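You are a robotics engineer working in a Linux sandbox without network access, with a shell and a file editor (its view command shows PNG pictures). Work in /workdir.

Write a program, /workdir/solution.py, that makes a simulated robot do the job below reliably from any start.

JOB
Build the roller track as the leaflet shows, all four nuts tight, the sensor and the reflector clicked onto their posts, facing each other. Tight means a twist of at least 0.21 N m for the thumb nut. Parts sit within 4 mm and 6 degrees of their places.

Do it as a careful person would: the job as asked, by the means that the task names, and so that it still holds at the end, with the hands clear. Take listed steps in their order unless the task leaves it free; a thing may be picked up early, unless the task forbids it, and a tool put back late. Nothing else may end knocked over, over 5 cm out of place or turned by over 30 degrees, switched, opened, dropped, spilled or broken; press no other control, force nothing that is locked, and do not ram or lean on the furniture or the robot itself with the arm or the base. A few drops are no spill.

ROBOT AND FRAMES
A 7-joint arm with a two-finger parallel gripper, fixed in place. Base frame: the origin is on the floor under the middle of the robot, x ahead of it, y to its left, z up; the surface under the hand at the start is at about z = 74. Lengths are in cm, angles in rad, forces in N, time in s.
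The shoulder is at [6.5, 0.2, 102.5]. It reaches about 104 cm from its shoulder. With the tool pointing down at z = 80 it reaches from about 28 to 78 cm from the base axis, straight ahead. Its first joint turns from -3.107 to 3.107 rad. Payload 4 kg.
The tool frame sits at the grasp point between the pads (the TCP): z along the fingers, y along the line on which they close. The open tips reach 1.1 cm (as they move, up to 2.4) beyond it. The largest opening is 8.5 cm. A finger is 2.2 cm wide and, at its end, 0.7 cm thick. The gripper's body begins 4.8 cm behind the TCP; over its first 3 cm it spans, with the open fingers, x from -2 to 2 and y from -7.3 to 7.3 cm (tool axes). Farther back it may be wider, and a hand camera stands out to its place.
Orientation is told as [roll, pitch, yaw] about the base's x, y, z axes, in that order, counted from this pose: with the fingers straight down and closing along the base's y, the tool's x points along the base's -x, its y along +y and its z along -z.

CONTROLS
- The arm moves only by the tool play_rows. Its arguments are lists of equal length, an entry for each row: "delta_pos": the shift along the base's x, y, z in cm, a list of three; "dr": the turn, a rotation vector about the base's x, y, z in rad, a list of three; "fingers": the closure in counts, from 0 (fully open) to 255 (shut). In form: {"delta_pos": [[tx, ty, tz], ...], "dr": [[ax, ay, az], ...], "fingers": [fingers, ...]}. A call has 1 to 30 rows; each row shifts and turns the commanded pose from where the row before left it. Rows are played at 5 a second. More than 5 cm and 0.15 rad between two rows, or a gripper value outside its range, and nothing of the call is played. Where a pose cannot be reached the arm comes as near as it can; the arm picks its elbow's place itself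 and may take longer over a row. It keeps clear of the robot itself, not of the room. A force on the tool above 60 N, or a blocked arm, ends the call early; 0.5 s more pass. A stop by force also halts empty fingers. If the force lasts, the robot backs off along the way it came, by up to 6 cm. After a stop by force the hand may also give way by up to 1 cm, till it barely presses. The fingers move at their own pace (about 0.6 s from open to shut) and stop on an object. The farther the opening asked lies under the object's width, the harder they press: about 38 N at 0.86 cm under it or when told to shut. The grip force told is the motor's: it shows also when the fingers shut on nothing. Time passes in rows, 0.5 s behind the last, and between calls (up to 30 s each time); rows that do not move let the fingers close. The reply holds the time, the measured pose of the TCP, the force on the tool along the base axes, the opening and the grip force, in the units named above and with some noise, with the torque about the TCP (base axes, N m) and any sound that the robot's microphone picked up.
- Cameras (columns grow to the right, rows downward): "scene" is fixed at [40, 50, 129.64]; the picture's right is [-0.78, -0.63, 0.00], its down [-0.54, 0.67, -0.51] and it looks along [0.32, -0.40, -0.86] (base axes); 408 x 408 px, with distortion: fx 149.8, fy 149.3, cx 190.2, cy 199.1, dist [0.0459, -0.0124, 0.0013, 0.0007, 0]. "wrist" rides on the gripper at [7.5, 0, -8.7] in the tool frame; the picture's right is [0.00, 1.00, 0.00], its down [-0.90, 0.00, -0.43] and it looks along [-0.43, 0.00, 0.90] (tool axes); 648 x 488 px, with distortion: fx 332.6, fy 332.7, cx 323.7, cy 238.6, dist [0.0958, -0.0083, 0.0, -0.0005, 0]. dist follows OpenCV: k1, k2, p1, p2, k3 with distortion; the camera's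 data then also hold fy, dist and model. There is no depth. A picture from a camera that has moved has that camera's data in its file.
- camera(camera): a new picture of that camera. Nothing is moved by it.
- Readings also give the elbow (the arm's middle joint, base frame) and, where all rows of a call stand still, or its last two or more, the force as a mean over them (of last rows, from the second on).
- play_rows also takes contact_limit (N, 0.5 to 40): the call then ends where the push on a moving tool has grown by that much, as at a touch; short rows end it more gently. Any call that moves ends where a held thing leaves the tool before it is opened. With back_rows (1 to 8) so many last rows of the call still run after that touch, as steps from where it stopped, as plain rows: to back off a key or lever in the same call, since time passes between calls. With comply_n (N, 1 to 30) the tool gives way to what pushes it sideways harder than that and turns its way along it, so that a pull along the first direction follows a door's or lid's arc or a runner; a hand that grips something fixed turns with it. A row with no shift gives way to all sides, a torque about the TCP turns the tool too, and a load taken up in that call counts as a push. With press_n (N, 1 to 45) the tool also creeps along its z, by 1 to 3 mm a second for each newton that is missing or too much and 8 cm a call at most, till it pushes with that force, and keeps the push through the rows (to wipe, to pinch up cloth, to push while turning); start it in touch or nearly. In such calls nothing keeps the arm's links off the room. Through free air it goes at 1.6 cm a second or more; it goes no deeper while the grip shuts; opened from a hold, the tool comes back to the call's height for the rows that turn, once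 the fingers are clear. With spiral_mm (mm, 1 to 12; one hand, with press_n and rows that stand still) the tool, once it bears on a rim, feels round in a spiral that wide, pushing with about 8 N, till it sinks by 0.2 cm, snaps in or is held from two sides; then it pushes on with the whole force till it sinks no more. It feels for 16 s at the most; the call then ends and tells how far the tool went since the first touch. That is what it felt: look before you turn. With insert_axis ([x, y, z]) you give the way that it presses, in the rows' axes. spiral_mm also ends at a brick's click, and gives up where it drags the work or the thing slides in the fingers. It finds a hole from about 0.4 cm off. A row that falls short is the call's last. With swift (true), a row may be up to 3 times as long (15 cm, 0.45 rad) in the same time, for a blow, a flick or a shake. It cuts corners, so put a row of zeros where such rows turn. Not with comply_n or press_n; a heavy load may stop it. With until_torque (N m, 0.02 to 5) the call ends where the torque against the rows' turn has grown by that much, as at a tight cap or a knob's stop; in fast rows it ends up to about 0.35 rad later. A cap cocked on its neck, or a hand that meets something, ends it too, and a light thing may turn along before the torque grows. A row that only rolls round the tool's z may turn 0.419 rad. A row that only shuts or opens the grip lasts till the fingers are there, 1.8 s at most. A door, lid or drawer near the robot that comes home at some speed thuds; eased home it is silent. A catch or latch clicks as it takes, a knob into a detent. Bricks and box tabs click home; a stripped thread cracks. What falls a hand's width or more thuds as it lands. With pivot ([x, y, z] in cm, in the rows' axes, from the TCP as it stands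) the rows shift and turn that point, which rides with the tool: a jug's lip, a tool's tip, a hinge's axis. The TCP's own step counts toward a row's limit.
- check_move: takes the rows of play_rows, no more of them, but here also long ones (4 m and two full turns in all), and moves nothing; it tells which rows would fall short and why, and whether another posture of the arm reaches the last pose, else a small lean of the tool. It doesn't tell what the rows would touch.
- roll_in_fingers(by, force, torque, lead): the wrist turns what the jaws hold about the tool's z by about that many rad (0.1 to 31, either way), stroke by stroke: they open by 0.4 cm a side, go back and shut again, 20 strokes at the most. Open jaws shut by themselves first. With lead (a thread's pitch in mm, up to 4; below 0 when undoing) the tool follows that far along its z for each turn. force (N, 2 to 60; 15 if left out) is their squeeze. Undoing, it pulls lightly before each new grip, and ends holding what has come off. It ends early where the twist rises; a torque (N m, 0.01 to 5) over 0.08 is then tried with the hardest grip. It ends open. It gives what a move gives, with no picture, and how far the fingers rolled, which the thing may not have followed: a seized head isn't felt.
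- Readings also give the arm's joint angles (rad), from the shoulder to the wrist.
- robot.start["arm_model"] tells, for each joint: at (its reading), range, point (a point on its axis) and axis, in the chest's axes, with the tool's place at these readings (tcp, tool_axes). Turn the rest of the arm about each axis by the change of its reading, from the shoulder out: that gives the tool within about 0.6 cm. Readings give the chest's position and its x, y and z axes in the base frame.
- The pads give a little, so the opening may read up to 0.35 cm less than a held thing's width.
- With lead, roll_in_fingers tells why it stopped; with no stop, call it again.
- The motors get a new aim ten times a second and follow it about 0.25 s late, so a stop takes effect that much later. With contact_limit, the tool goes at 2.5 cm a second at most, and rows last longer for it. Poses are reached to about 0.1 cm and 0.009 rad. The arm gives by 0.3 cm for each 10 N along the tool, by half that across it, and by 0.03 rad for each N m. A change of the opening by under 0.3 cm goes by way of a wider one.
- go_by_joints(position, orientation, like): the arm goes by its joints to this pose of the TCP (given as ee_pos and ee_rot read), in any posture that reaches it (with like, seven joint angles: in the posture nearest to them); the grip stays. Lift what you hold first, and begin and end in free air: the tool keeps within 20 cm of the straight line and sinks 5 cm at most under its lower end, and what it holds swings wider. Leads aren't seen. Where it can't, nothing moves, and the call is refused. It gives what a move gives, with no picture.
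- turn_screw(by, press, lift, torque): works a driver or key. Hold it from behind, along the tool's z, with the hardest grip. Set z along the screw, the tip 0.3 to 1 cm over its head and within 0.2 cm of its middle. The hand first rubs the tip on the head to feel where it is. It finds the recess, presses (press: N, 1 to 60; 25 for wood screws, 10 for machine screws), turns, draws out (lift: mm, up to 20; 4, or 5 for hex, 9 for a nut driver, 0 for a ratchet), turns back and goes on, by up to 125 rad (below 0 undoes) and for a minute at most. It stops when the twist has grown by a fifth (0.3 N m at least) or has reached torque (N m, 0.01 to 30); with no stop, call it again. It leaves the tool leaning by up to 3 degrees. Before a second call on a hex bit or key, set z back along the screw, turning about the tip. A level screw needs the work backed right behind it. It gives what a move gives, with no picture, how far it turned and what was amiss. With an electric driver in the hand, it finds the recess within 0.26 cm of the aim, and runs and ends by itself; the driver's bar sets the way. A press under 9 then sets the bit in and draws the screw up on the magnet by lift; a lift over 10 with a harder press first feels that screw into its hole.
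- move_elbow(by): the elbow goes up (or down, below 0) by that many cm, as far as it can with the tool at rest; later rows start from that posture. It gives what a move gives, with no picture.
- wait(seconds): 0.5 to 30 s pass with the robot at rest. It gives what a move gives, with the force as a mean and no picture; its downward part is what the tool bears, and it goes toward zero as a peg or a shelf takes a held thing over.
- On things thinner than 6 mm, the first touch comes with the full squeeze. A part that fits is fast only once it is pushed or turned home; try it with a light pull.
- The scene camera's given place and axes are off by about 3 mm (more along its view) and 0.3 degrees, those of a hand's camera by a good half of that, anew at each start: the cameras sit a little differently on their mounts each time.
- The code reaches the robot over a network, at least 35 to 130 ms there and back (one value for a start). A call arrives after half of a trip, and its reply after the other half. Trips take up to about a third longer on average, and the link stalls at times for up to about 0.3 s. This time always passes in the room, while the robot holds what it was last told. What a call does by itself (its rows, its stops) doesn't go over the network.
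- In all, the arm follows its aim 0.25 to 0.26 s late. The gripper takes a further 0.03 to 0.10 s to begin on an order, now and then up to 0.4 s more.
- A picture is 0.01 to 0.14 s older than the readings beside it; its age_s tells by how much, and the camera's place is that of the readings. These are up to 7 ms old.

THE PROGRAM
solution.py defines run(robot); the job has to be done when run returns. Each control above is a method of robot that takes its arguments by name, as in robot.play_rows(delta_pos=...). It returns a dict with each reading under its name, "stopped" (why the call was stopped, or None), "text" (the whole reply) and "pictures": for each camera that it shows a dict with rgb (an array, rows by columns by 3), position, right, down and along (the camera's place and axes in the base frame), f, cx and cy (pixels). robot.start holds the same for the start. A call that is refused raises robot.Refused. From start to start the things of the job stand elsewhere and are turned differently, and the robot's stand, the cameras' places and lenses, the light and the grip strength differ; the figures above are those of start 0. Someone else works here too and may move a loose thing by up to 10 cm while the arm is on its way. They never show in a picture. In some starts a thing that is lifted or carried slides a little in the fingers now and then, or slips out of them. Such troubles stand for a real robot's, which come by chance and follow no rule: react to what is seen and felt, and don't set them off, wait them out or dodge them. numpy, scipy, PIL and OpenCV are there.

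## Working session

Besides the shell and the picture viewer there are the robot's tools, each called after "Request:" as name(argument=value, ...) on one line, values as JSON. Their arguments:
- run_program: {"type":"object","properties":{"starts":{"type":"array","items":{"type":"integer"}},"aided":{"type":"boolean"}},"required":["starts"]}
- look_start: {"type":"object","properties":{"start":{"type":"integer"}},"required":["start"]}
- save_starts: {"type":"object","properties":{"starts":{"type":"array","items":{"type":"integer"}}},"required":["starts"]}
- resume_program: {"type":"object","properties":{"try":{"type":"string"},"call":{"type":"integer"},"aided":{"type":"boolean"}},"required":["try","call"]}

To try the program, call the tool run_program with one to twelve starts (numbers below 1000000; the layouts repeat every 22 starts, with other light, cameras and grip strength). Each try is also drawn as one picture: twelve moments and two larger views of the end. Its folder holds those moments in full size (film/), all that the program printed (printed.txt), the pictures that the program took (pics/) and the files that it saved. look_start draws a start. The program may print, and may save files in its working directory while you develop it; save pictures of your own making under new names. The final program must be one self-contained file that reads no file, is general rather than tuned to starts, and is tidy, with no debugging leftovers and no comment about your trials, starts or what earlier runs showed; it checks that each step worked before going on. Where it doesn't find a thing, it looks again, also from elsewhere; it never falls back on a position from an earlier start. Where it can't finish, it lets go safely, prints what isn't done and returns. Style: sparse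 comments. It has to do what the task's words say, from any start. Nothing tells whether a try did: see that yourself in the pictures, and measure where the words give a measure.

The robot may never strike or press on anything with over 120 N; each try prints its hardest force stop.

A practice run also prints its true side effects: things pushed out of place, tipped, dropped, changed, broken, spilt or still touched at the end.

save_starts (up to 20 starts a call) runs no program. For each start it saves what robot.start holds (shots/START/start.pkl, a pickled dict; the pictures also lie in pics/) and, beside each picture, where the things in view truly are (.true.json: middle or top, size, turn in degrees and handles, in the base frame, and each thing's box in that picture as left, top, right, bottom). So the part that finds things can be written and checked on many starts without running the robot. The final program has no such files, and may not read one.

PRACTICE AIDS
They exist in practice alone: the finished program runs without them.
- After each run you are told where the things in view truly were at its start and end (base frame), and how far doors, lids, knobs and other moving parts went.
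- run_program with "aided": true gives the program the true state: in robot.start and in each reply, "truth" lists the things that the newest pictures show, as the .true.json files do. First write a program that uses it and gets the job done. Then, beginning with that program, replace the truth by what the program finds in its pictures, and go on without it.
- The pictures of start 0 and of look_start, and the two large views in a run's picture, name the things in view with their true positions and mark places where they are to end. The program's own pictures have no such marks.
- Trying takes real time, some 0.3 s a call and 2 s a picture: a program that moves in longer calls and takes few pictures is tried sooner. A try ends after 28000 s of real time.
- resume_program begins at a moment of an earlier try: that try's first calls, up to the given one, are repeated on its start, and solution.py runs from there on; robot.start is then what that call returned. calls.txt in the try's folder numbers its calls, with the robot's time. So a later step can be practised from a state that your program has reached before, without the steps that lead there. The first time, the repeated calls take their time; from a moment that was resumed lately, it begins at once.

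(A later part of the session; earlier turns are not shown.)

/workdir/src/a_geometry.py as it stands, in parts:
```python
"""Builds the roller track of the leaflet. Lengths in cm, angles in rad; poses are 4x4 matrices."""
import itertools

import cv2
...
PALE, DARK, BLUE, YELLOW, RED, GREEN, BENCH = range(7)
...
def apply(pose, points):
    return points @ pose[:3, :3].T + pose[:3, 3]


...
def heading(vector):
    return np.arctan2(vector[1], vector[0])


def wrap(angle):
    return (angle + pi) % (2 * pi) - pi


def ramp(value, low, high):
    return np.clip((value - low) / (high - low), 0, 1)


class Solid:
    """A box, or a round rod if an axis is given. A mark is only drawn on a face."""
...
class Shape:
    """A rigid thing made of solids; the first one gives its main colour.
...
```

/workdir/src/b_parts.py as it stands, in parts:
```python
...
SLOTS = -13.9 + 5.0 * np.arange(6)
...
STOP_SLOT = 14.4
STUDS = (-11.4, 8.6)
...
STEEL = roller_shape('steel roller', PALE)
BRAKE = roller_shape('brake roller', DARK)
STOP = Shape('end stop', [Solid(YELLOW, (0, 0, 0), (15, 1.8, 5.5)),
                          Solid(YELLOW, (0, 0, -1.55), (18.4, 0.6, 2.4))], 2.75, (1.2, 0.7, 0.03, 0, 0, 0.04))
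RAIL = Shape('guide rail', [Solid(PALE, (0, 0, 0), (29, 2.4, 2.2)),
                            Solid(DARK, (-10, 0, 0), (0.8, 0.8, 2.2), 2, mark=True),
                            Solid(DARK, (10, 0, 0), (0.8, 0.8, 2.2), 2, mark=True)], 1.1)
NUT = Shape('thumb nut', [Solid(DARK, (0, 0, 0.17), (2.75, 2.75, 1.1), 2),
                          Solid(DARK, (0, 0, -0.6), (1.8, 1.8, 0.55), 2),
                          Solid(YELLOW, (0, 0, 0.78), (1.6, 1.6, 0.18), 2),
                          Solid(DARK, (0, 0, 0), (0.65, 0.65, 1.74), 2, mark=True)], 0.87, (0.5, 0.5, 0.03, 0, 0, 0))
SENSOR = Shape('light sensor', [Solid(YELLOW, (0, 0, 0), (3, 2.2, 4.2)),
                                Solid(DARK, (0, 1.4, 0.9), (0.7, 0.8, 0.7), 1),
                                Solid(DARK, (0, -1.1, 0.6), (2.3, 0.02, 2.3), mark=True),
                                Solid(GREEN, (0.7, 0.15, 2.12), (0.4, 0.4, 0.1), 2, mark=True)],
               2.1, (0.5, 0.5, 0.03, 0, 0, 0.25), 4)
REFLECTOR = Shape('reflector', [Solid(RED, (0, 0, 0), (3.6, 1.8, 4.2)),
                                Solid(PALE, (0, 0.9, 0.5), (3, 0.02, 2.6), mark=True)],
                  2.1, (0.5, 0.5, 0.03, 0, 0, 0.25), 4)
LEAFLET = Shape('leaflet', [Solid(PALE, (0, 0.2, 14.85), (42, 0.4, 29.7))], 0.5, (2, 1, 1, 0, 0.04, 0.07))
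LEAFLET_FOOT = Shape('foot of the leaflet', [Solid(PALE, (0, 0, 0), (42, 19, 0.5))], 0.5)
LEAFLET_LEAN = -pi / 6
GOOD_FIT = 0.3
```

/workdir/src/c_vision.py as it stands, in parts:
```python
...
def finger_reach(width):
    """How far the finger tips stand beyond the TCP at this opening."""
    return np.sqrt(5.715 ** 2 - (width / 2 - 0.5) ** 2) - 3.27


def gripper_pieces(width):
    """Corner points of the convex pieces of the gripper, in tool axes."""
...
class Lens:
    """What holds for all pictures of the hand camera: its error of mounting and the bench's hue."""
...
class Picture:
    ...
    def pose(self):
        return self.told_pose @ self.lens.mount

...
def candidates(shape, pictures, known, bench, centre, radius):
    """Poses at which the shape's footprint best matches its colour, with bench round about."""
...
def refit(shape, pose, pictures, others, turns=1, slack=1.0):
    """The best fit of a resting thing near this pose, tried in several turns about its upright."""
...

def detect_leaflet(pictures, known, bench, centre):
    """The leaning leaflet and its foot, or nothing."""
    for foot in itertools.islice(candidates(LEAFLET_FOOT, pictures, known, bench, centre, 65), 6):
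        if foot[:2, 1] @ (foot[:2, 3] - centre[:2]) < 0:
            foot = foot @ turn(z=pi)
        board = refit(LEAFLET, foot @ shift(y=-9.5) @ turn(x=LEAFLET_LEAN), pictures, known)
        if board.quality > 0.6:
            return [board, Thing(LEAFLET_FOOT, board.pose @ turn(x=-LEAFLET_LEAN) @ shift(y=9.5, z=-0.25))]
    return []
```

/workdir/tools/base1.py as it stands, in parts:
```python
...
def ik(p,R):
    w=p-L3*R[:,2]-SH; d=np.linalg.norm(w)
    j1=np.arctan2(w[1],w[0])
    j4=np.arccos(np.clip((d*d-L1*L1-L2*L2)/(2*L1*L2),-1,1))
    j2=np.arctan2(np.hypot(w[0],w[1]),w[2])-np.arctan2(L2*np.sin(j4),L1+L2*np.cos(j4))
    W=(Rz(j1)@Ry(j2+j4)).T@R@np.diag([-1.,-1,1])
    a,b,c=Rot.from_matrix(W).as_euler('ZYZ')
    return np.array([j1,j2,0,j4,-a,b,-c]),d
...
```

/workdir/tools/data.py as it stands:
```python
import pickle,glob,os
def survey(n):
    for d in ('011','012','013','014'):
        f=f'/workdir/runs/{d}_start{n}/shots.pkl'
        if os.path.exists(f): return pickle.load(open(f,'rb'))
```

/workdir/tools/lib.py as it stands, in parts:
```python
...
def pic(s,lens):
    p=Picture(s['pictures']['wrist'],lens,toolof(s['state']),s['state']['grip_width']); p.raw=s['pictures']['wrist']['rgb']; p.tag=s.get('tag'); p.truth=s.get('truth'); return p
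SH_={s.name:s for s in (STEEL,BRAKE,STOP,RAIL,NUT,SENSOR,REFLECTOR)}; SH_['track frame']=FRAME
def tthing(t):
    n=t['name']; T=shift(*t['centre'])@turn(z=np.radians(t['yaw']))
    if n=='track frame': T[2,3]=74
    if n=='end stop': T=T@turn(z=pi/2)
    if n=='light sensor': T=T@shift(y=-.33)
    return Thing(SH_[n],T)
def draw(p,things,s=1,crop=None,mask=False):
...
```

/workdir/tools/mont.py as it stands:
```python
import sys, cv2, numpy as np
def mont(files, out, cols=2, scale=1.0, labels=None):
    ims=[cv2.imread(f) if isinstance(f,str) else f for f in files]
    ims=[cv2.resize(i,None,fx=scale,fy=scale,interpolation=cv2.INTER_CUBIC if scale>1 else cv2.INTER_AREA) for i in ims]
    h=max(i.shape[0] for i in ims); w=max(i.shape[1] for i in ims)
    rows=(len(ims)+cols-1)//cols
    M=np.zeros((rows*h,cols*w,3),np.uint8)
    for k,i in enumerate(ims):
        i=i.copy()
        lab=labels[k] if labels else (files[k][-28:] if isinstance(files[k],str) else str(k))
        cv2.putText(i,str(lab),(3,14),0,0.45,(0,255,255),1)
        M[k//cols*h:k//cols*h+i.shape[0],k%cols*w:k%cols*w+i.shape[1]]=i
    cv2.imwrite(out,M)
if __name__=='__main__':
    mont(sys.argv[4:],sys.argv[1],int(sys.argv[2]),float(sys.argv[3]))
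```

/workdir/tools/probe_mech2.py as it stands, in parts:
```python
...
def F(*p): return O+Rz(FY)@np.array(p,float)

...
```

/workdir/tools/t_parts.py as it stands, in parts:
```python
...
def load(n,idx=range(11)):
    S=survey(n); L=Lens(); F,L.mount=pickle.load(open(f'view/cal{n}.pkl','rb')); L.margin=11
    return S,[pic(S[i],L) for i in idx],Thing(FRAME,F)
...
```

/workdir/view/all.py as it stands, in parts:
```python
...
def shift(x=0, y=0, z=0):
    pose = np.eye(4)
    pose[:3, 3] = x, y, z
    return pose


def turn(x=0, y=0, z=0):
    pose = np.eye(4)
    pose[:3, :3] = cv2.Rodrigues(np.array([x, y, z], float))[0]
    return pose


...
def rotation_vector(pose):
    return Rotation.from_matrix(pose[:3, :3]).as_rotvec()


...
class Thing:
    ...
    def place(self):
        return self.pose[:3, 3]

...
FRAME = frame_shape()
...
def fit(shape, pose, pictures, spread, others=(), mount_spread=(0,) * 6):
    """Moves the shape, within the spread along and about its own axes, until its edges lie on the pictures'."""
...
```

```bash
cd /workdir && cat > tools/t_hand.py <<'E'
from lib import *
L=Lens(); F,L.mount=pickle.load(open('view/cal0.pkl','rb')); L.margin=7; pic(survey(0)[1],L); F=Thing(FRAME,F)
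tiles=[];lab=[]
def hspread(G):
    c=abs(G[1,:3]); return np.r_[.5-.42*c,.01+.07*c]
for r,idx in (('008',(8,9,14,15,21,27,33,38,39,44,45,51)),('010',(2,3,14,15,21,22,30,31,37,38))):
    S=pickle.load(open(f'runs/{r}_start0/shots.pkl','rb'))
    for i in idx:
        s=S[i]; p=pic(s,L); tcp=p.tool[:3,3]
        tt=min((t for t in s['truth'] if t['name']!='track frame'),key=lambda t:norm(np.array(t['centre'])-tcp)); u=tthing(tt); sh=u.shape
        G=inv(p.tool)@u.pose
        # ideal orientation in the hand
        best=min((turn(x=pi)@turn(z=k*pi/2) for k in range(4)),key=lambda M:norm(rotation_vector(inv(M)@G)))
        G0=shift(G[0,3],0,G[2,3])@best
        res=[]
        for d in ((0,0,0),(.4,0,-.6),(-.4,0,-.6),(0,0,.4)):
            t=fit(sh,p.tool@shift(*d)@G0,[p],hspread(G0)); res.append(inv(p.tool)@t.pose)
            if d==(0,0,0): t0=t
        print(r,i,s['tag'],'q %.2f'%t0.quality,'true',G[:3,3].round(2),'tilt',tt['tilt'],'fit',res[0][:3,3].round(2),rotation_vector(res[0]@inv(best)).round(3),'spread',np.ptp([g[:3,3] for g in res],axis=0).round(2))
        if i in(9,39,45,15,22,31,38,33) and 'over' in s['tag']:
            im=draw(p,[t0],1.5,25,mask=True); sc=min(1,560/max(im.shape)); tiles.append(cv2.resize(im,None,fx=sc,fy=sc)); lab.append(s['tag'])
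mont(tiles,'view/a.png',4,1,lab)
E
OMP_NUM_THREADS=1 python tools/t_hand.py
```

```text
008 8 held roller q 0.64 true [0.24 0.   1.29] tilt 1 fit [0.15 0.01 1.35] [-0.    -0.006 -0.003] spread [0.05 0.   0.03]
008 9 over roller q 0.72 true [ 0.15 -0.01  1.53] tilt 1 fit [ 0.1  -0.1   1.51] [ 0.    -0.006 -0.001] spread [0.   0.   0.03]
008 14 held roller q 0.64 true [-0.19 -0.01  1.55] tilt 0 fit [-0.29 -0.03  1.59] [-0.     0.006 -0.001] spread [0.   0.   0.01]
008 15 over roller q 0.79 true [-0.29 -0.02  1.5 ] tilt 0 fit [-0.4  -0.08  1.6 ] [ 0.     0.012 -0.001] spread [0.08 0.   0.02]
008 21 over roller q 0.82 true [ 0.06 -0.01  1.16] tilt 8 fit [-0.06 -0.08  1.24] [-0.    -0.142 -0.001] spread [0.   0.   0.02]
008 27 over roller q 0.72 true [-0.09  0.    1.45] tilt 0 fit [-0.15 -0.1   1.46] [-0.     0.008  0.001] spread [0.   0.   0.01]
008 33 over roller q 0.59 true [-0.03 -0.04  1.43] tilt 1 fit [-0.15 -0.09  1.46] [ 0.     0.004 -0.007] spread [0.06 0.06 0.49]
008 38 held stop q 0.95 true [-0.14 -0.01  2.47] tilt 0 fit [-0.27 -0.05  2.64] [-0.002 -0.016 -0.002] spread [0.21 0.   0.03]
008 39 over stop q 0.79 true [-0.11  0.07  2.47] tilt 0 fit [-0.2  -0.05  2.55] [-0.005 -0.01  -0.001] spread [0.01 0.01 0.06]
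008 44 held rail q 0.66 true [ 0.09 -0.07  2.24] tilt 0 fit [-0.   -0.09  2.25] [-0.001 -0.002 -0.008] spread [0.62 0.   0.09]
008 45 over rail q 0.89 true [ 0.01 -0.02  2.2 ] tilt 0 fit [ 0.05 -0.05  2.24] [-0.001 -0.001 -0.008] spread [0.52 0.   0.03]
008 51 over rail q 0.88 true [-0.03 -0.1   1.91] tilt 0 fit [-0.03 -0.12  1.85] [-0.002  0.001 -0.003] spread [0.8  0.   0.01]
010 2 held rail q 0.62 true [-2.46  0.06  1.76] tilt 0 fit [-2.56 -0.07  1.76] [-0.001  0.001 -0.005] spread [0.01 0.   0.07]
010 3 over rail q 0.79 true [-2.45  0.05  1.73] tilt 0 fit [-2.45 -0.06  1.73] [-0.001 -0.004 -0.005] spread [0.05 0.   0.02]
010 14 held nut q 0.35 true [-0.02  0.05  2.01] tilt 1 fit [-0.09 -0.03  2.09] [-0.     0.032 -0.   ] spread [0.4  0.05 0.47]
010 15 over nut q 0.64 true [ 0.02 -0.02  2.03] tilt 1 fit [-0.22 -0.03  2.15] [-0.    -0.007 -0.   ] spread [0.21 0.01 0.24]
010 21 held nut q 0.53 true [ 0.12 -0.04  1.97] tilt 1 fit [-0.13 -0.07  2.16] [-0.    0.02 -0.  ] spread [0.58 0.07 0.69]
010 22 over nut q 0.64 true [-0.01  0.04  2.11] tilt 1 fit [-0.2  -0.03  2.19] [-0.    -0.011 -0.   ] spread [0.21 0.01 0.24]
010 30 held reflector q 0.89 true [ 0.03 -0.02  2.34] tilt 0 fit [-0.33 -0.08  2.57] [ 0.001  0.026 -0.002] spread [0.18 0.03 0.2 ]
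010 31 over q 0.87 true [ 0.02 -0.06  2.86] tilt 0 fit [-0.09 -0.11  3.06] [ 0.001 -0.007 -0.003] spread [0.04 0.01 0.06]
010 37 held light sensor q 0.58 true [-0.03 -0.29  3.06] tilt 1 fit [-0.11 -0.39  3.21] [-0.005 -0.006 -0.004] spread [0.19 0.05 0.25]
010 38 over q 0.48 true [ 0.03 -0.27  2.86] tilt 1 fit [-0.15 -0.34  3.07] [-0.005  0.004 -0.002] spread [0.34 0.03 0.34]
```

View /workdir/view/a.png

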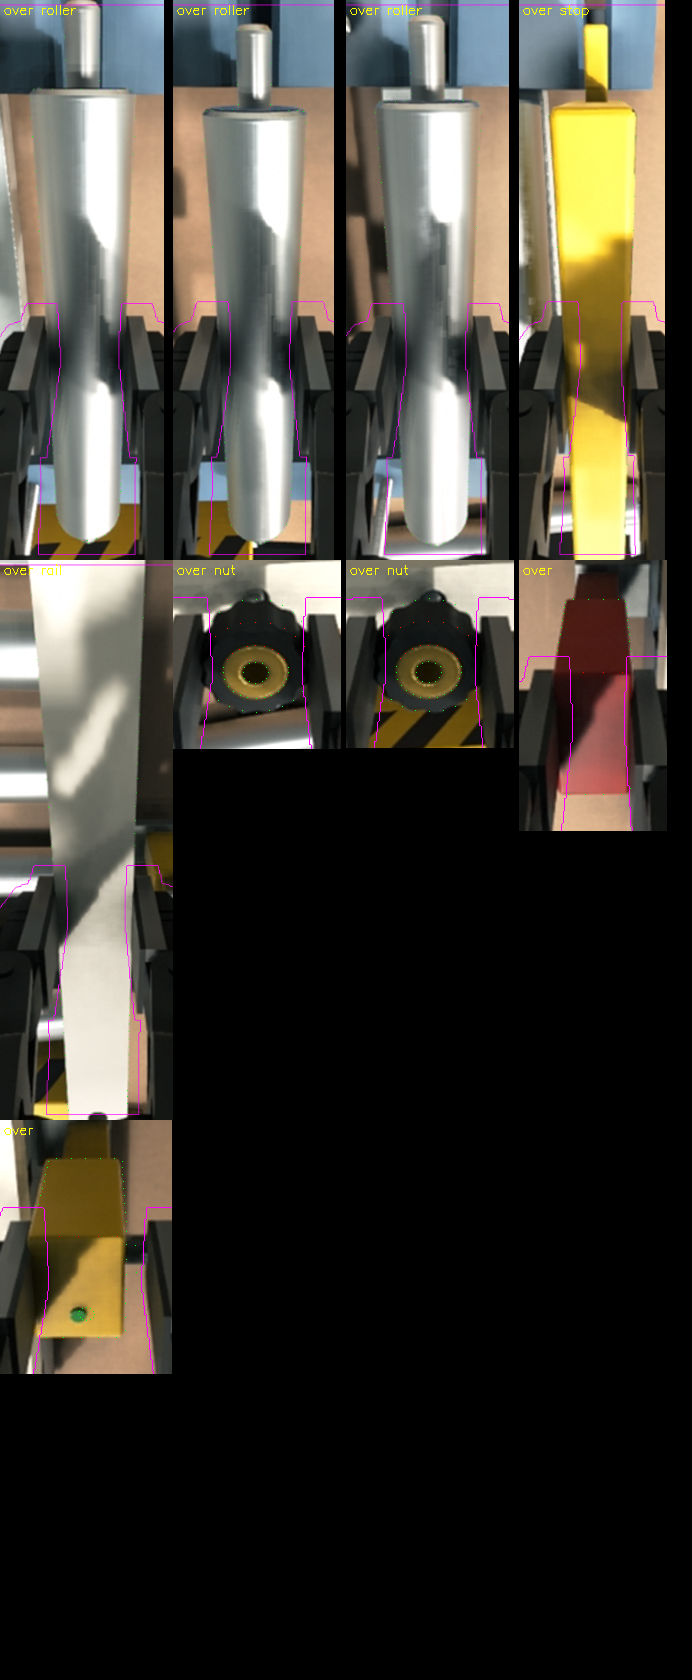

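```bash
cd /workdir
python - <<'E'
import pickle,glob,json
print({tuple(pickle.load(open(f,'rb'))['chest position']) for f in glob.glob('shots/*/start.pkl')})
s=pickle.load(open('shots/3/start.pkl','rb')); print(s.keys()); print(s['arm_model'])
E
cat tools/layout.py | head -30; df -h /workdir | tail -1; grep -n "nut" runs/010_start0/printed.txt | head -20; ls runs/010_start0
```

```text
{(-0.01, -0.0, 102.48), (-0.01, 0.01, 102.49), (0.02, 0.02, 102.47), (0.01, -0.0, 102.48), (0.01, 0.0, 102.47), (0.0, -0.01, 102.48), (-0.0, -0.01, 102.47), (-0.0, 0.0, 102.49), (0.01, -0.01, 102.5), (-0.0, 0.02, 102.48), (0.02, 0.0, 102.48), (0.02, -0.0, 102.47), (0.01, 0.01, 102.48), (0.01, 0.01, 102.47), (-0.02, -0.0, 102.48), (-0.02, 0.0, 102.47), (-0.01, -0.0, 102.5), (-0.03, -0.0, 102.48), (-0.0, 0.0, 102.48), (0.0, -0.0, 102.47), (-0.01, 0.0, 102.49), (-0.0, -0.01, 102.49), (0.01, -0.01, 102.48), (0.01, -0.01, 102.47), (0.02, 0.01, 102.46), (0.01, 0.02, 102.47), (0.02, 0.0, 102.5), (-0.0, 0.01, 102.48), (-0.0, 0.01, 102.47)}
dict_keys(['stopped', 'text', 'time', 'ee_pos', 'ee_rot', 'force', 'moment', 'grip_width', 'finger_force', 'joint angles', 'elbow', 'chest position', 'chest axes', 'pictures', 'arm_model'])
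{'at': [0.72414, 0.25028, -0.06004, 1.4652, 0.01379, 1.42576, 2.35637], 'range': [[-3.05433, 3.05433], [-2.19911, 2.19911], [-3.05433, 3.05433], [0.03491, 2.53073], [-3.05433, 3.05433], [-2.04204, 2.04204], [-3.05433, 3.05433]], 'point': [[6.0, 0.0, -12.84], [6.36, -0.4, 0.0], [10.68, 2.57, 20.38], [14.14, 6.48, 40.77], [28.29, 21.5, 37.79], [35.7, 28.92, 36.26], [35.68, 28.95, 19.52]], 'axis': [[0.0, 0.0, 1.0], [-0.6624, 0.7491, 0.0], [-0.1856, -0.1641, -0.9688], [-0.7048, 0.7093, 0.0149], [-0.7005, -0.6991, 0.1438], [-0.7063, 0.7079, 0.0012], [0.0003, -0.0014, 1.0]], 'slides': [False, False, False, False, False, False, False], 'tcp': [35.67, 28.97, 5.31], 'tool_axes': [[-1.0, 0.001, 0.0003], [0.001, 1.0, 0.0014], [-0.0003, 0.0014, -1.0]]}
import json,pickle,numpy as np,cv2,sys
sys.path.insert(0,'tools')
from mont import mont
ims=[]
for s in range(22):
    d=pickle.load(open(f'shots/{s}/start.pkl','rb'))
    t=json.load(open(f'shots/{s}/pics/000_scene.true.json'))['things']
    t2=json.load(open(f'shots/{s}/pics/000_wrist.true.json'))['things']
    if len(t2)>len(t): t=t2
    im=np.full((330,420,3),255,np.uint8)
    P=lambda x,y:(int(210-y*2.4),int(280-x*2.6*2.4/2.6))
    for r in (28,78,90): cv2.circle(im,P(0,0),int(r*2.4),(200,200,200))
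    for x in t:
        c=np.array(x['centre'][:2]);a=np.radians(x['yaw']);u=np.array([np.cos(a),np.sin(a)]);v=np.array([-u[1],u[0]])
        pts=[P(*(c+i*u*x['size'][0]/2+j*v*x['size'][1]/2)) for i,j in((1,1),(1,-1),(-1,-1),(-1,1))]
        col={'track frame':(200,100,0),'brake roller':(0,0,0),'steel roller':(150,150,150),'guide rail':(0,160,0),'end stop':(0,200,220),'thumb nut':(100,0,100),'light sensor':(0,150,255),'reflector':(0,0,255)}.get(x['name'],(255,0,255))
        cv2.polylines(im,[np.array(pts)],True,col,1+(x['tilt']>0))
        if x['name']=='track frame': cv2.line(im,P(*c),P(*(c+u*16)),col)
    cv2.drawMarker(im,P(*d['ee_pos'][:2]),(0,0,0))
    cv2.putText(im,f'{s} n={len(t)}',(5,320),0,0.6,(0,0,0))
    ims.append(im)
    print(s,len(t),[ (x['name'],x['size'],x['tilt'],x['centre'][2]) for x in t if x['tilt']>0], [ (x['centre'],x['yaw'],x['size']) for x in t if x['name']=='track frame'], 'maxr',round(max(np.hypot(*x['centre'][:2]) for x in t)),'minr',round(min(np.hypot(*x['centre'][:2]) for x in t)))
mont(ims[:12],'view/a.png',4,1,labels=['']*22)
mont(ims[12:],'view/b.png',4,1,labels=['']*22)
/dev/vda        252G  2.2G   79G   3% /
6:nut down p [-0.03 -0.14  1.42] F [-0.9, 0.2, 1.0] M [-0.04, 0.06, 0.0] w 2.8 38.1 stopped in row 4: the force on the tool changed by as much a {'stopped in row 4': "the force on the tool changed by as much as was asked; the commanded pose now lies on the row's line, as far along as the tool got"}
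24:nut down p [-0.05  0.02  1.43] F [0.0, -0.6, -0.1] M [-0.02, 0.03, -0.03] w 2.78 38.3 stopped in row 4: the force on the tool changed by as much a {'stopped in row 4': "the force on the tool changed by as much as was asked; the commanded pose now lies on the row's line, as far along as the tool got"}
calls.txt
film
film.png
pics
printed.txt
shots.pkl
solution.py
```

```bash
cd /workdir && cat > src/d_arm.py <<'E'
# ---------------------------------------------------------------- the arm

SHOULDER = np.array([6.0, 0.0, 102.48])
UPPER_ARM, FOREARM, HAND = 42.08, 31.43, 30.95
STRETCH = 72.8
DOWN = turn(x=pi)


class Mishap(Exception):
    """A step did not go as planned."""


def posed(position, rotation):
    """Stacks of poses from positions and a scipy rotation."""
    poses = np.tile(np.eye(4), (len(position), 1, 1))
    poses[:, :3, 3], poses[:, :3, :3] = position, rotation.as_matrix()
    return poses


def wrists(poses):
    """The wrist centres seen from the shoulder, and the least and most radius that is easy at their heights."""
    wrist = poses[:, :3, 3] - HAND * poses[:, :3, 2] - SHOULDER
    squares = np.array([26, FOREARM, STRETCH])[:, None] ** 2 - (wrist[:, 2] - np.array([0, 41.6, 0])[:, None]) ** 2
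    folded, upright, stretched = np.sqrt(np.maximum(squares, 0))
    return wrist, np.maximum(folded, 5 + upright), stretched


def joints(poses):
    """Joint angles with the elbow up."""
    wrist = wrists(poses)[0]
    swing = np.arctan2(wrist[:, 1], wrist[:, 0])
    elbow = np.arccos(np.clip(((wrist ** 2).sum(axis=1) - UPPER_ARM ** 2 - FOREARM ** 2) / (2 * UPPER_ARM * FOREARM), -1, 1))
    lift = np.arctan2(norm(wrist[:, :2], axis=1), wrist[:, 2])
    lift -= np.arctan2(FOREARM * np.sin(elbow), UPPER_ARM + FOREARM * np.cos(elbow))
    hand = Rotation.from_euler('YZ', np.c_[-lift - elbow, -swing]).as_matrix() @ poses[:, :3, :3] * (-1, -1, 1)
    return np.c_[swing, lift, 0 * lift, elbow, -np.arctan2(hand[:, 1, 2], hand[:, 0, 2]),
                 np.arccos(np.clip(hand[:, 2, 2], -1, 1)), -np.arctan2(hand[:, 2, 1], -hand[:, 2, 0])]


def strain(poses):
    """How awkward each tool pose is for the arm; infinite where it is out of reach."""
    wrist, least, most = wrists(poses)
    radius, angles = norm(wrist[:, :2], axis=1), abs(joints(poses))
    within = (least < radius) & (radius < most) & (angles[:, 4:] < (1.5, 1.95, 2.75)).all(axis=1) & (angles[:, 5] > 0.25)
    return np.where(within, ramp(radius - most, -2, 0) + ramp(angles[:, 6], 2, 2.75) + 0.05 * angles[:, 6], np.inf)


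def pulled_into_reach(poses):
    wrist, least, most = wrists(poses)
    radius = norm(wrist[:, :2], axis=1)
    poses = poses.copy()
    poses[:, :2, 3] += wrist[:, :2] * (np.clip(radius, least + 0.01, most - 0.01) / radius - 1)[:, None]
    return poses


def polar(pose):
    """Azimuth, radius, height, lean (two numbers) and spin of a tool pose."""
    offset = pose[:3, 3] - SHOULDER
    local = turn(z=-heading(offset)) @ pose
    lean = np.cross(-Z, local[:3, 2])
    lean *= np.arccos(np.clip(-local[2, 2], -1, 1)) / max(norm(lean), 1e-9)
    last_joint = joints(pose[None])[0, 6]
    spin = last_joint + wrap(heading((turn(*-lean) @ local)[:, 0]) - last_joint)
    return np.array([heading(offset), norm(offset[:2]), pose[2, 3], lean[0], lean[1], spin])


def from_polar(azimuth, radius, height, lean_x=0, lean_y=0, spin=0):
    return shift(*SHOULDER[:2], height) @ turn(z=azimuth) @ shift(radius) @ turn(lean_x, lean_y) @ turn(z=spin) @ DOWN


def line(start, end, step):
    """Poses on the straight way, at most a step apart."""
    spin = rotation_vector(end @ inv(start))
    count = int(max(norm(end[:3, 3] - start[:3, 3]) / step, norm(spin) / (0.03 * step))) + 1
    share = np.arange(1, count + 1)[:, None] / count
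    return posed(start[:3, 3] + share * (end - start)[:3, 3],
                 Rotation.from_rotvec(share * spin) * Rotation.from_matrix(start[:3, :3]))


class Arm:
    def __init__(self, robot):
        self.robot, self.fingers = robot, 0
        self.note(robot.start)

    def note(self, reply):
        self.reply, self.width = reply, reply['grip_width']
        self.tool = posed([reply['ee_pos']], Rotation.from_euler('xyz', reply['ee_rot']))[0] @ turn(y=pi)
        return reply

    def play(self, poses, **options):
        """One row for each pose, counted from the measured pose. Returns why it was stopped, or None."""
        path = np.concatenate([[self.tool], poses])
        shifts = np.diff(path[:, :3, 3], axis=0)
        turns = Rotation.from_matrix(path[1:, :3, :3] @ path[:-1, :3, :3].transpose(0, 2, 1)).as_rotvec()
        for k in range(0, len(shifts), 30):
            rows = shifts[k:k + 30].tolist()
            self.note(self.robot.play_rows(delta_pos=rows, dr=turns[k:k + 30].tolist(),
                                           fingers=[self.fingers] * len(rows), **options))
            if self.reply['stopped']:
                break
        return self.reply['stopped']

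    def follow(self, poses, step=4.5, **options):
        return self.play(np.concatenate([line(a, b, step) for a, b in zip([self.tool, *poses], poses)]), **options)

    def move(self, goal, step=4.5, **options):
        return self.follow([goal], step, **options)

    def feel(self, goal, force=4.0, step=0.2):
        """Goes slowly towards the goal; tells whether it touched something."""
        return bool(self.move(goal, step, contact_limit=force))

    def settle(self, goal, points=np.zeros((1, 3)), tolerance=0.07):
        """Corrects the pose until these points, in tool axes, are where the goal puts them."""
        for _ in range(8):
            miss = apply(self.tool, points) - apply(goal, points)
            if norm(miss * (1, 1, 0.5), axis=1).max() < tolerance and norm(rotation_vector(goal @ inv(self.tool))) < 0.012:
                return
            self.move(goal, 2)

    def rise(self, height, step=4.5):
        self.follow(pulled_into_reach(line(self.tool, shift(z=height) @ self.tool, step)), 4.9)

    def open_to(self, width):
        fingers = int(np.clip(round(30 * (8.5 - width)), 0, 255))
        if fingers != self.fingers or abs(self.width - width) > 0.2:
            self.fingers = fingers
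            self.play([self.tool])

    def take_posture(self):
        """Brings the arm into its elbow-up posture."""
        azimuth = polar(self.tool)[0]
        for radius, height, aside in ((52, 112, 0), (56, 114, -0.5), (56, 114, 0.5), (45, 104, 0), (60, 122, 0)):
            goal = from_polar(azimuth + aside, radius, height, 0, -0.38)
            angles = Rotation.from_matrix((goal @ turn(y=pi))[:3, :3]).as_euler('xyz')
            try:
                return self.note(self.robot.go_by_joints(position=goal[:3, 3].tolist(), orientation=angles.tolist(),
                                                         like=joints(goal[None])[0].tolist()))
            except self.robot.Refused:
                continue
        raise Mishap('the arm cannot take its working posture')

    def mind_elbow(self):
        if abs(self.reply['joint angles'][2]) > 0.4:
            self.note(self.robot.move_elbow(by=20))


E
cat > src/e_planner.py <<'E'
# ---------------------------------------------------------------- planning

Grasp = namedtuple('Grasp', 'cost pick hold width opening')
Grasp.__doc__ = 'pick and hold: the tool in the axes of the part as it lies, and as it is set down.'


def filled(corners, count):
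    """Points on all lines between these corners."""
    pairs = np.array(list(itertools.combinations(corners, 2)))
    return np.concatenate([pairs[:, 0] + s * (pairs[:, 1] - pairs[:, 0]) for s in np.linspace(0, 1, count)])


@functools.lru_cache(None)
def hand_points(opening):
    """Points on the finger ends, and on the rest of the hand with its camera, in tool axes."""
    pieces = gripper_pieces(opening)
    camera = np.array(list(itertools.product((3, 10), (-4, 4), (-7.5, -12))))
    wrist = np.array(list(itertools.product((-4.6, 4.6), (-4.6, 4.6), (-13, -31))))
    ends, rest = pieces[0:2] + pieces[4:6], pieces[2:4] + pieces[6:8] + [camera, wrist]
    return tuple(np.unique(np.concatenate([filled(p, 5) for p in part]).round(2), axis=0) for part in (ends, rest))


def spread_over(poses, points):
    return points @ poses[:, :3, :3].transpose(0, 2, 1) + poses[:, None, :3, 3]


class Relief:
    """The heights of the known things, as a map of the bench."""
    CELL, SIZE = 0.2, 1200

    def __init__(self, things, bench):
        heights = np.full((self.SIZE, self.SIZE), bench, np.float32)
        hulls = [apply(thing.pose, solid.corners) for thing in things for solid in thing.shape.bulk]
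        for corners in sorted(hulls, key=lambda corners: corners[:, 2].max()):
            cv2.fillConvexPoly(heights, cv2.convexHull(self.cells(corners)), corners[:, 2].max())
        self.widened = {0: heights}

    def cells(self, points):
        return np.clip(points[..., :2] / self.CELL + (self.SIZE + 1) / 2, 0, self.SIZE - 1).astype(np.int32)

    def clearance(self, points, margin):
        """How far the lowest of the points (last but one axis) stays over the things, widened by the margin."""
        if margin not in self.widened:
            size = 2 * round(margin / self.CELL) + 1
            self.widened[margin] = cv2.dilate(self.widened[0], cv2.getStructuringElement(cv2.MORPH_ELLIPSE, (size, size)))
        cells = self.cells(points)
        return (points[..., 2] - self.widened[margin][cells[..., 1], cells[..., 0]]).min(axis=-1)


def hand_cost(poses, width, opening, relief):
    """How awkward and how tight each pose is for a hand that grips or lets go there."""
    cost = np.maximum(strain(poses), strain(shift(z=2.5) @ poses))
    within = np.isfinite(cost)
    ends, rest = hand_points(round(opening, 1))
    ends = spread_over(poses[within], ends + (finger_reach(width) - finger_reach(opening)) * Z)
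    for margin, penalty in ((0, np.inf), (0.2, 3), (0.6, 1), (1.2, 0.3)):
        cost[within] += np.where(relief.clearance(ends, margin) < 0.25, penalty, 0)
    within = np.isfinite(cost)
    rest = spread_over(poses[within], rest)
    for margin, penalty in ((0.6, np.inf), (1.2, 1)):
        cost[within] += np.where(relief.clearance(rest, margin) < 0.4, penalty, 0)
    return cost


def both_ways(*values):
    return (0, *values, *(-value for value in values))


def grasp_family(shape, final):
    """Height of the grip on the part, depths of the tips past it, offsets along it, (yaw, width) pairs, rolls, most pitch.

    A final grasp is fit to mount the part; the others only serve to lay it elsewhere.
    """
    if shape in (STEEL, BRAKE):
        offsets = both_ways(1, 2, 3.5) if final else both_ways(1, 2, 3.5, 5, 6)
        return 0, (0.95, 0.7, 0.4), offsets, ((0, 2.5), (pi, 2.5)), both_ways(0.12, 0.24, 0.36, 0.5), 0.6 if final else 1
    if shape is STOP:
        return 1.7, (0.9,), both_ways(1, 2, 3.5), ((0, 1.8), (pi, 1.8)), (0,), 0.5 if final else 1
    if shape is RAIL:
        offsets = (2.5, 3.5, 4.5) if final else both_ways(1.5, 3, 4.5, 6)
        return 0.3, (0.6, 0.3), offsets, ((0, 2.4), (pi, 2.4)), (0,), 0.5 if final else 1
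    if shape is NUT:
        return 0.2, (0.65, 0.35, 0.1), (0,), [(k * pi / 12, 2.8) for k in range(24)], (0,), 0.1 if final else 1
    length, thickness, _ = 2 * shape.solids[0].half
    sides = [(pi / 2, length), (-pi / 2, length)] + ([] if final or shape is SENSOR else [(0, thickness), (pi, thickness)])
    return 0.9, (0.9,), (0,), sides, (0,), 0.5 if final else 1


def grasps(thing, final, relief):
    """The ways to pick the thing up, the best first."""
    height, depths, offsets, sides, rolls, most = grasp_family(thing.shape, final)
    pitches = [p for p in both_ways(0.03, 0.06, 0.1, 0.15, 0.22, *np.arange(3, 11) / 10) if abs(p) <= most]
    depth, offset, roll, pitch = np.array(list(itertools.product(depths, offsets, rolls, pitches))).T
    base = 4 * abs(pitch) + 3 * abs(roll) + 0.4 * (abs(offset) - min(np.abs(offsets))) + 4 * (depths[0] - depth)
    rolled = posed(np.zeros((len(roll), 3)), Rotation.from_rotvec(np.outer(roll, X)))
    own = Relief([thing], 0)
    found = []
    for (yaw, width), (slack, penalty) in itertools.product(sides, ((1.5, 0), (0.9, 0.8))):
        holds = turn(z=yaw) @ posed(np.outer(offset, X) + height * Z, Rotation.from_rotvec(np.outer(pitch, Y))) @ DOWN
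        holds[:, :3, 3] += holds[:, :3, 2] * (depth - finger_reach(width))[:, None]
        poses = thing.pose @ rolled @ holds
        tips = gripper_pieces(width + slack)[0][[0, 1, 4, 5]]
        tips = spread_over(poses, np.vstack([tips, tips * (1, -1, 1)]))
        rough = np.where(relief.clearance(tips, 0) > 0.25, base + strain(poses), np.inf)
        order = np.argsort(rough)[:min(np.isfinite(rough).sum(), 400)]
        cost = base[order] + penalty + hand_cost(poses[order], width, width + slack, relief)
        cost[own.clearance(spread_over(poses[order], hand_points(round(width, 1))[1]), 0) < 0.2] = np.inf
        found += [Grasp(c, rolled[k] @ holds[k], holds[k], width, width + slack) for c, k in zip(cost, order) if c < np.inf]
    return sorted(found, key=lambda grasp: grasp.cost)


def alike(shape, goal):
    """The poses in which a part sits just as it does in this one."""
    count = 24 if shape is NUT else 1 if shape in (SENSOR, REFLECTOR) else 2
    return [goal @ turn(z=2 * pi * k / count) for k in range(count)]


def best_transfer(options, goals, relief):
    """The cheapest (cost, grasp, goal) with which the hand can also let go at a goal, or None."""
    found = []
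    for width in {grasp.width for grasp in options}:
        some = [grasp for grasp in options if grasp.width == width][:20000 // (25 * len(goals))]
        holds, base = np.array([grasp.hold for grasp in some]), np.array([grasp.cost for grasp in some])
        for goal in goals:
            cost = base + hand_cost(goal @ holds, width, width + RELEASE, relief)
            found.append((cost.min(), some[cost.argmin()], goal))
    return min((entry for entry in found if entry[0] < np.inf), key=lambda entry: entry[0], default=None)


def route(start, goal, points, relief):
    """Poses that lead these points (tool axes) from start to goal, no higher than the things on the way ask."""
    a, b = polar(start), polar(goal)
    count = int(max(abs(b - a) * (0.25 * max(a[1], b[1]), 0.25, 0, 9, 9, 9))) + 2
    share = np.linspace(0, 1, count)[:, None]
    plans = []
    for pull in (0, 6, 12):
        rows = a + share * (b - a)
        rows[:, 1] -= pull * np.sin(pi * share[:, 0]) * ramp(rows[:, 1], 45, 60)
        poses = pulled_into_reach(np.array([from_polar(*row) for row in rows]))
        floor = poses[:, 2, 3] + 1.5 - relief.clearance(spread_over(poses, points), 2.0)
        plans.append((max(floor.max(), min(a[2], b[2])), pull, poses))
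    cruise, _, poses = min(plans, key=lambda plan: plan[0] + 0.2 * plan[1])
    poses[:, 2, 3] = np.maximum(np.linspace(a[2], b[2], count), cruise)
    return pulled_into_reach(np.concatenate([line(start, poses[0], 4), poses[1:], line(poses[-1], goal, 4)]))


E
python - <<'E'
s=open('src/a_geometry.py').read()
s=s.replace("import itertools\n","import functools\nimport itertools\nfrom collections import namedtuple\n")
open('src/a_geometry.py','w').write(s)
s=open('src/b_parts.py').read()
s=s.replace("""LEAFLET_FOOT = Shape('foot of the leaflet', [Solid(PALE, (0, 0, 0), (42, 19, 0.5))], 0.5)
""","""STAND = Shape('leaflet stand', [Solid(PALE, (0, 0, 0), (42, 19, 0.5))]
              + [Solid(DARK, (0, 1.5 * k - 8.75, 1.3 * k + 0.8), (42, 1.5, 2.6 * k + 1.6)) for k in range(10)], 0.5)
""").replace("GOOD_FIT = 0.3\n","GOOD_FIT = 0.3\nRELEASE = 0.8\n")
open('src/b_parts.py','w').write(s)
s=open('src/c_vision.py').read()
i=s.index('def detect_leaflet')
s=s[:i]+'''def detect_stand(pictures, known, bench, centre):
    """The stand on which the leaflet leans, in a list that is empty if it isn't seen."""
    for foot in itertools.islice(candidates(STAND, pictures, known, bench, centre, 65), 6):
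        if foot[:2, 1] @ (foot[:2, 3] - centre[:2]) < 0:
            foot = foot @ turn(z=pi)
        leaflet = refit(LEAFLET, foot @ shift(y=-9.5) @ turn(x=LEAFLET_LEAN), pictures, known)
        if leaflet.quality > 0.6:
            return [Thing(STAND, leaflet.pose @ turn(x=-LEAFLET_LEAN) @ shift(y=9.5))]
    return []


'''
open('src/c_vision.py','w').write(s)
s=open('tools/t_parts.py').read().replace('detect_leaflet','detect_stand'); open('tools/t_parts.py','w').write(s)
E
cat > tools/t_plan.py <<'E'
from lib import *
from base1 import ik
def layout(s):
    t=[json.load(open(f'shots/{s}/pics/000_{c}.true.json'))['things'] for c in('scene','wrist')]
    return [tthing(x) for x in max(t,key=len) if x['name'] in SH_]
def goals(F):
    P=F.pose; q=turn(z=pi/2)
    G=[(BRAKE if k==4 else STEEL,P@shift(x,0,4.75)@q) for k,x in enumerate(SLOTS)]+[(STOP,P@shift(STOP_SLOT,0,5.7)@q)]
    G+=[(RAIL,P@shift(-1.4,y,6.45)) for y in(9,-9)]+[(NUT,P@shift(x,y,8.42)) for y in(9,-9) for x in STUDS]
    return G+[(REFLECTOR,P@shift(.6,-12.4,8.9)),(SENSOR,P@shift(.6,12.4,8.9))]
if __name__=='__main__':
  p=from_polar(.3,60,90,.3,-.2,2.); print(polar(p).round(2),joints(p[None]).round(2),ik(p[:3,3],p[:3,:3])[0].round(2))
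  for n in eval(sys.argv[1]):
    T=layout(n); F=[t for t in T if t.shape is FRAME][0]; loose=[t for t in T if t is not F]; built=[F]; o=''; t0=time.time()
    for sh,g in goals(F):
        res=[]
        for t in loose:
            if t.shape is sh:
                R=Relief(built+[u for u in loose if u is not t],74); G=grasps(t,True,R); b=best_transfer(G,alike(sh,g),R)
                res.append((b[0] if b else 99,t,b,R))
        if not res: o+=' --'; built.append(Thing(sh,g)); continue
        c,t,b,R=min(res,key=lambda r:r[0])
        if b: o+=' %s%.1f'%(sh.name.split()[-1][:2],c)
        else:
            G=grasps(t,False,R); o+=' [%s r%.0f %s]'%(sh.name.split()[-1][:3],polar(t.pose)[1],'%.1f'%G[0].cost if G else 'NONE')
        loose.remove(t); built.append(Thing(sh,g))
    print(n,'%.0fs'%(time.time()-t0),o,flush=True)
E
export OMP_NUM_THREADS=1; (python tools/t_plan.py "range(11)" > view/o1.txt 2>&1 &) ; python tools/t_plan.py "range(11,22)"; sleep 10; cat view/o1.txt
```

```text
[ 0.3 60.  90.   0.3 -0.2  2. ] [[ 0.13  0.71  0.    1.38 -0.41  0.94  2.39]] [ 0.13  0.71  0.    1.38 -0.41  0.94  2.39]
11 16s  ro0.3 ro0.3 ro0.6 ro0.6 ro3.2 ro0.4 st0.1 ra1.3 ra3.4 nu0.0 nu0.0 nu0.0 nu0.0 re0.1 se0.0
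12 15s  ro0.4 ro0.7 ro0.7 ro0.4 ro0.4 ro2.4 st0.1 ra1.3 ra1.3 nu0.0 nu0.0 nu0.0 nu0.1 re0.7 se0.8
13 13s  ro0.4 ro0.7 ro0.7 ro0.8 ro0.4 [rol r88 NONE] st0.1 [rai r62 4.4] ra2.0 [nut r65 0.0] nu1.0 nu0.0 [nut r80 2.4] re0.1 se1.0
14 15s  ro0.4 ro0.4 ro0.7 ro0.7 ro5.7 ro0.4 st0.1 ra3.2 ra4.2 nu0.0 nu0.0 nu0.0 [nut r80 2.4] re0.1 se1.1
15 14s  ro0.1 ro0.4 ro0.8 ro0.7 ro0.4 ro0.4 st0.1 ra1.3 ra2.1 nu0.0 nu0.0 nu0.0 [nut r76 1.0] re2.3 se0.1
16 14s  ro0.4 ro0.7 ro0.7 ro0.4 ro0.4 ro1.3 st0.1 ra1.3 ra1.3 nu0.0 nu0.0 nu0.1 nu0.4 re0.1 se0.6
17 12s  ro0.4 ro0.7 ro0.7 ro0.4 ro0.3 ro2.2 st0.0 ra1.6 ra1.3 nu0.0 nu0.2 [nut r77 1.4] [nut r77 1.4] re1.7 se0.1
18 14s  ro0.3 ro0.6 ro0.6 ro0.3 ro0.3 ro1.3 st0.1 ra1.3 ra1.3 nu0.0 nu0.0 [nut r76 1.0] [nut r78 2.2] re0.1 se1.1
19 12s  ro0.3 ro0.6 ro0.6 ro0.3 ro0.3 [rol r78 NONE] st0.9 ra1.3 ra3.6 nu0.0 nu0.0 nu0.0 [nut r82 2.8] re0.0 se1.0
20 14s  ro0.4 ro0.7 ro0.4 ro0.9 ro0.3 ro1.8 st0.0 ra1.3 ra3.1 nu0.0 nu0.0 nu0.0 [nut r84 3.2] [ref r66 0.1] se0.0
21 11s  ro0.4 ro0.7 ro0.7 ro0.4 ro0.4 [rol r79 NONE] st0.1 ra2.8 [rai r63 3.7] nu0.4 nu0.0 [nut r80 2.4] [nut r87 3.3] re0.6 [sen r73 0.4]
[ 0.3 60.  90.   0.3 -0.2  2. ] [[ 0.13  0.71  0.    1.38 -0.41  0.94  2.39]] [ 0.13  0.71  0.    1.38 -0.41  0.94  2.39]
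0 13s  ro0.1 ro0.4 ro0.7 ro0.7 ro0.4 ro1.9 st0.1 ra1.3 ra1.3 nu0.0 nu0.0 nu0.8 nu0.9 [ref r57 0.0] se0.0
1 15s  ro0.0 ro0.4 ro0.7 ro0.7 ro0.4 ro0.4 st0.1 ra1.3 ra2.2 nu0.0 nu0.4 [nut r80 2.4] [nut r91 5.0] re1.2 se2.0
2 15s  ro0.1 ro0.7 ro0.7 ro0.4 ro0.4 ro3.5 st0.1 ra1.3 ra1.5 nu0.0 nu0.0 nu0.0 nu0.4 [ref r78 1.4] [sen r50 0.0]
3 13s  ro0.4 ro0.7 ro0.7 ro0.7 ro0.4 [rol r85 NONE] st0.1 ra1.7 ra6.2 nu0.0 nu0.0 [nut r85 3.2] [nut r76 1.1] [ref r72 0.3] se0.1
4 14s  ro0.1 ro0.7 ro0.7 ro0.4 ro0.4 [rol r83 6.4] st0.1 ra1.3 ra1.7 nu0.0 nu0.1 nu0.2 [nut r78 2.1] re0.6 [sen r80 NONE]
5 16s  ro0.1 ro0.7 ro0.7 ro1.1 ro0.4 ro1.1 st0.1 ra3.8 ra1.3 [nut r62 0.0] nu0.5 nu0.0 [nut r78 2.4] re3.0 se0.9
6 13s  ro0.4 ro1.0 ro0.7 ro1.1 ro0.4 ro5.0 st0.1 ra1.3 ra3.1 nu0.0 nu0.0 nu0.0 nu0.0 re0.0 se0.1
7 15s  ro0.4 ro0.4 ro0.7 ro0.7 ro0.4 ro1.7 st0.1 ra1.7 ra2.1 nu0.0 nu0.0 nu0.4 [nut r78 2.2] re1.1 se3.0
8 15s  ro0.1 ro0.4 ro0.7 ro0.7 ro0.4 ro0.4 st1.5 [rai r65 NONE] [rai r86 NONE] nu0.0 nu0.0 [nut r87 3.7] [nut r84 2.9] re1.1 se0.1
9 17s  ro0.4 ro0.4 ro0.7 ro0.4 ro0.3 ro1.7 st0.1 ra1.3 ra2.1 nu0.0 nu0.0 nu0.0 nu0.0 re1.1 se0.3
10 15s  ro0.3 ro0.6 ro0.7 ro0.7 ro0.4 ro4.2 st0.1 ra1.3 ra1.8 nu0.0 nu0.0 nu0.0 nu0.0 re0.1 se0.3
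```

```bash
cd /workdir && cat > tools/t_dbg.py <<'E'
from t_plan import *
for n in range(22):
    T=layout(n); F=T[0]
    for t in T[1:]:
        r=polar(t.pose)[1]
        if r>76 and t.shape is not NUT: print(n,t.shape.name,'r %.1f'%r,'z %.1f'%t.place[2],'angle to radial %.0f'%np.degrees(abs(wrap(2*(heading(t.pose[:3,0])-polar(t.pose)[0]))/2)))
T=layout(8); F=T[0]
for t in T: print(t.shape.name,apply(inv(F.pose),t.place).round(1),round(wrap(heading(t.pose[:3,0])-heading(F.pose[:3,0])),2))
E
python tools/t_dbg.py
```

```text
1 light sensor r 83.9 z 76.1 angle to radial 86
2 steel roller r 76.5 z 75.2 angle to radial 55
2 reflector r 77.6 z 76.1 angle to radial 49
3 steel roller r 85.3 z 75.2 angle to radial 73
4 steel roller r 82.7 z 75.2 angle to radial 54
4 light sensor r 79.9 z 76.1 angle to radial 2
5 steel roller r 77.6 z 76.4 angle to radial 73
6 steel roller r 79.5 z 75.2 angle to radial 52
7 light sensor r 79.6 z 76.1 angle to radial 59
8 guide rail r 85.8 z 75.1 angle to radial 58
10 steel roller r 81.9 z 75.2 angle to radial 21
13 steel roller r 87.9 z 75.2 angle to radial 53
14 guide rail r 83.7 z 75.1 angle to radial 34
14 guide rail r 76.4 z 75.1 angle to radial 58
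19 steel roller r 77.9 z 75.2 angle to radial 86
21 steel roller r 79.2 z 75.2 angle to radial 75
frame [0. 0. 0.] 0.0
steel roller [ 39.7 -24.    1.2] -3.07
steel roller [ 32.5 -14.7   2.4] -0.02
steel roller [32.7 -3.7  2.4] -0.02
steel roller [32.8  1.8  2.4] -0.02
brake roller [32.6 -9.2  2.4] -0.02
steel roller [16.6 16.8  1.2] 0.03
guide rail [-20.6  -1.7   1.1] 1.54
guide rail [-35.4  13.    1.1] 1.26
end stop [  1.6 -16.6   2.7] 0.1
thumb nut [-26.2 -18.9   0.9] 0.05
thumb nut [-49.2   0.9   0.9] 3.11
thumb nut [-28.5 -14.    0.9] 0.77
thumb nut [-52.  -10.2   0.9] -0.14
light sensor [-35.6 -10.1   2.1] 1.78
reflector [-41.6 -18.8   2.1] -1.97
```

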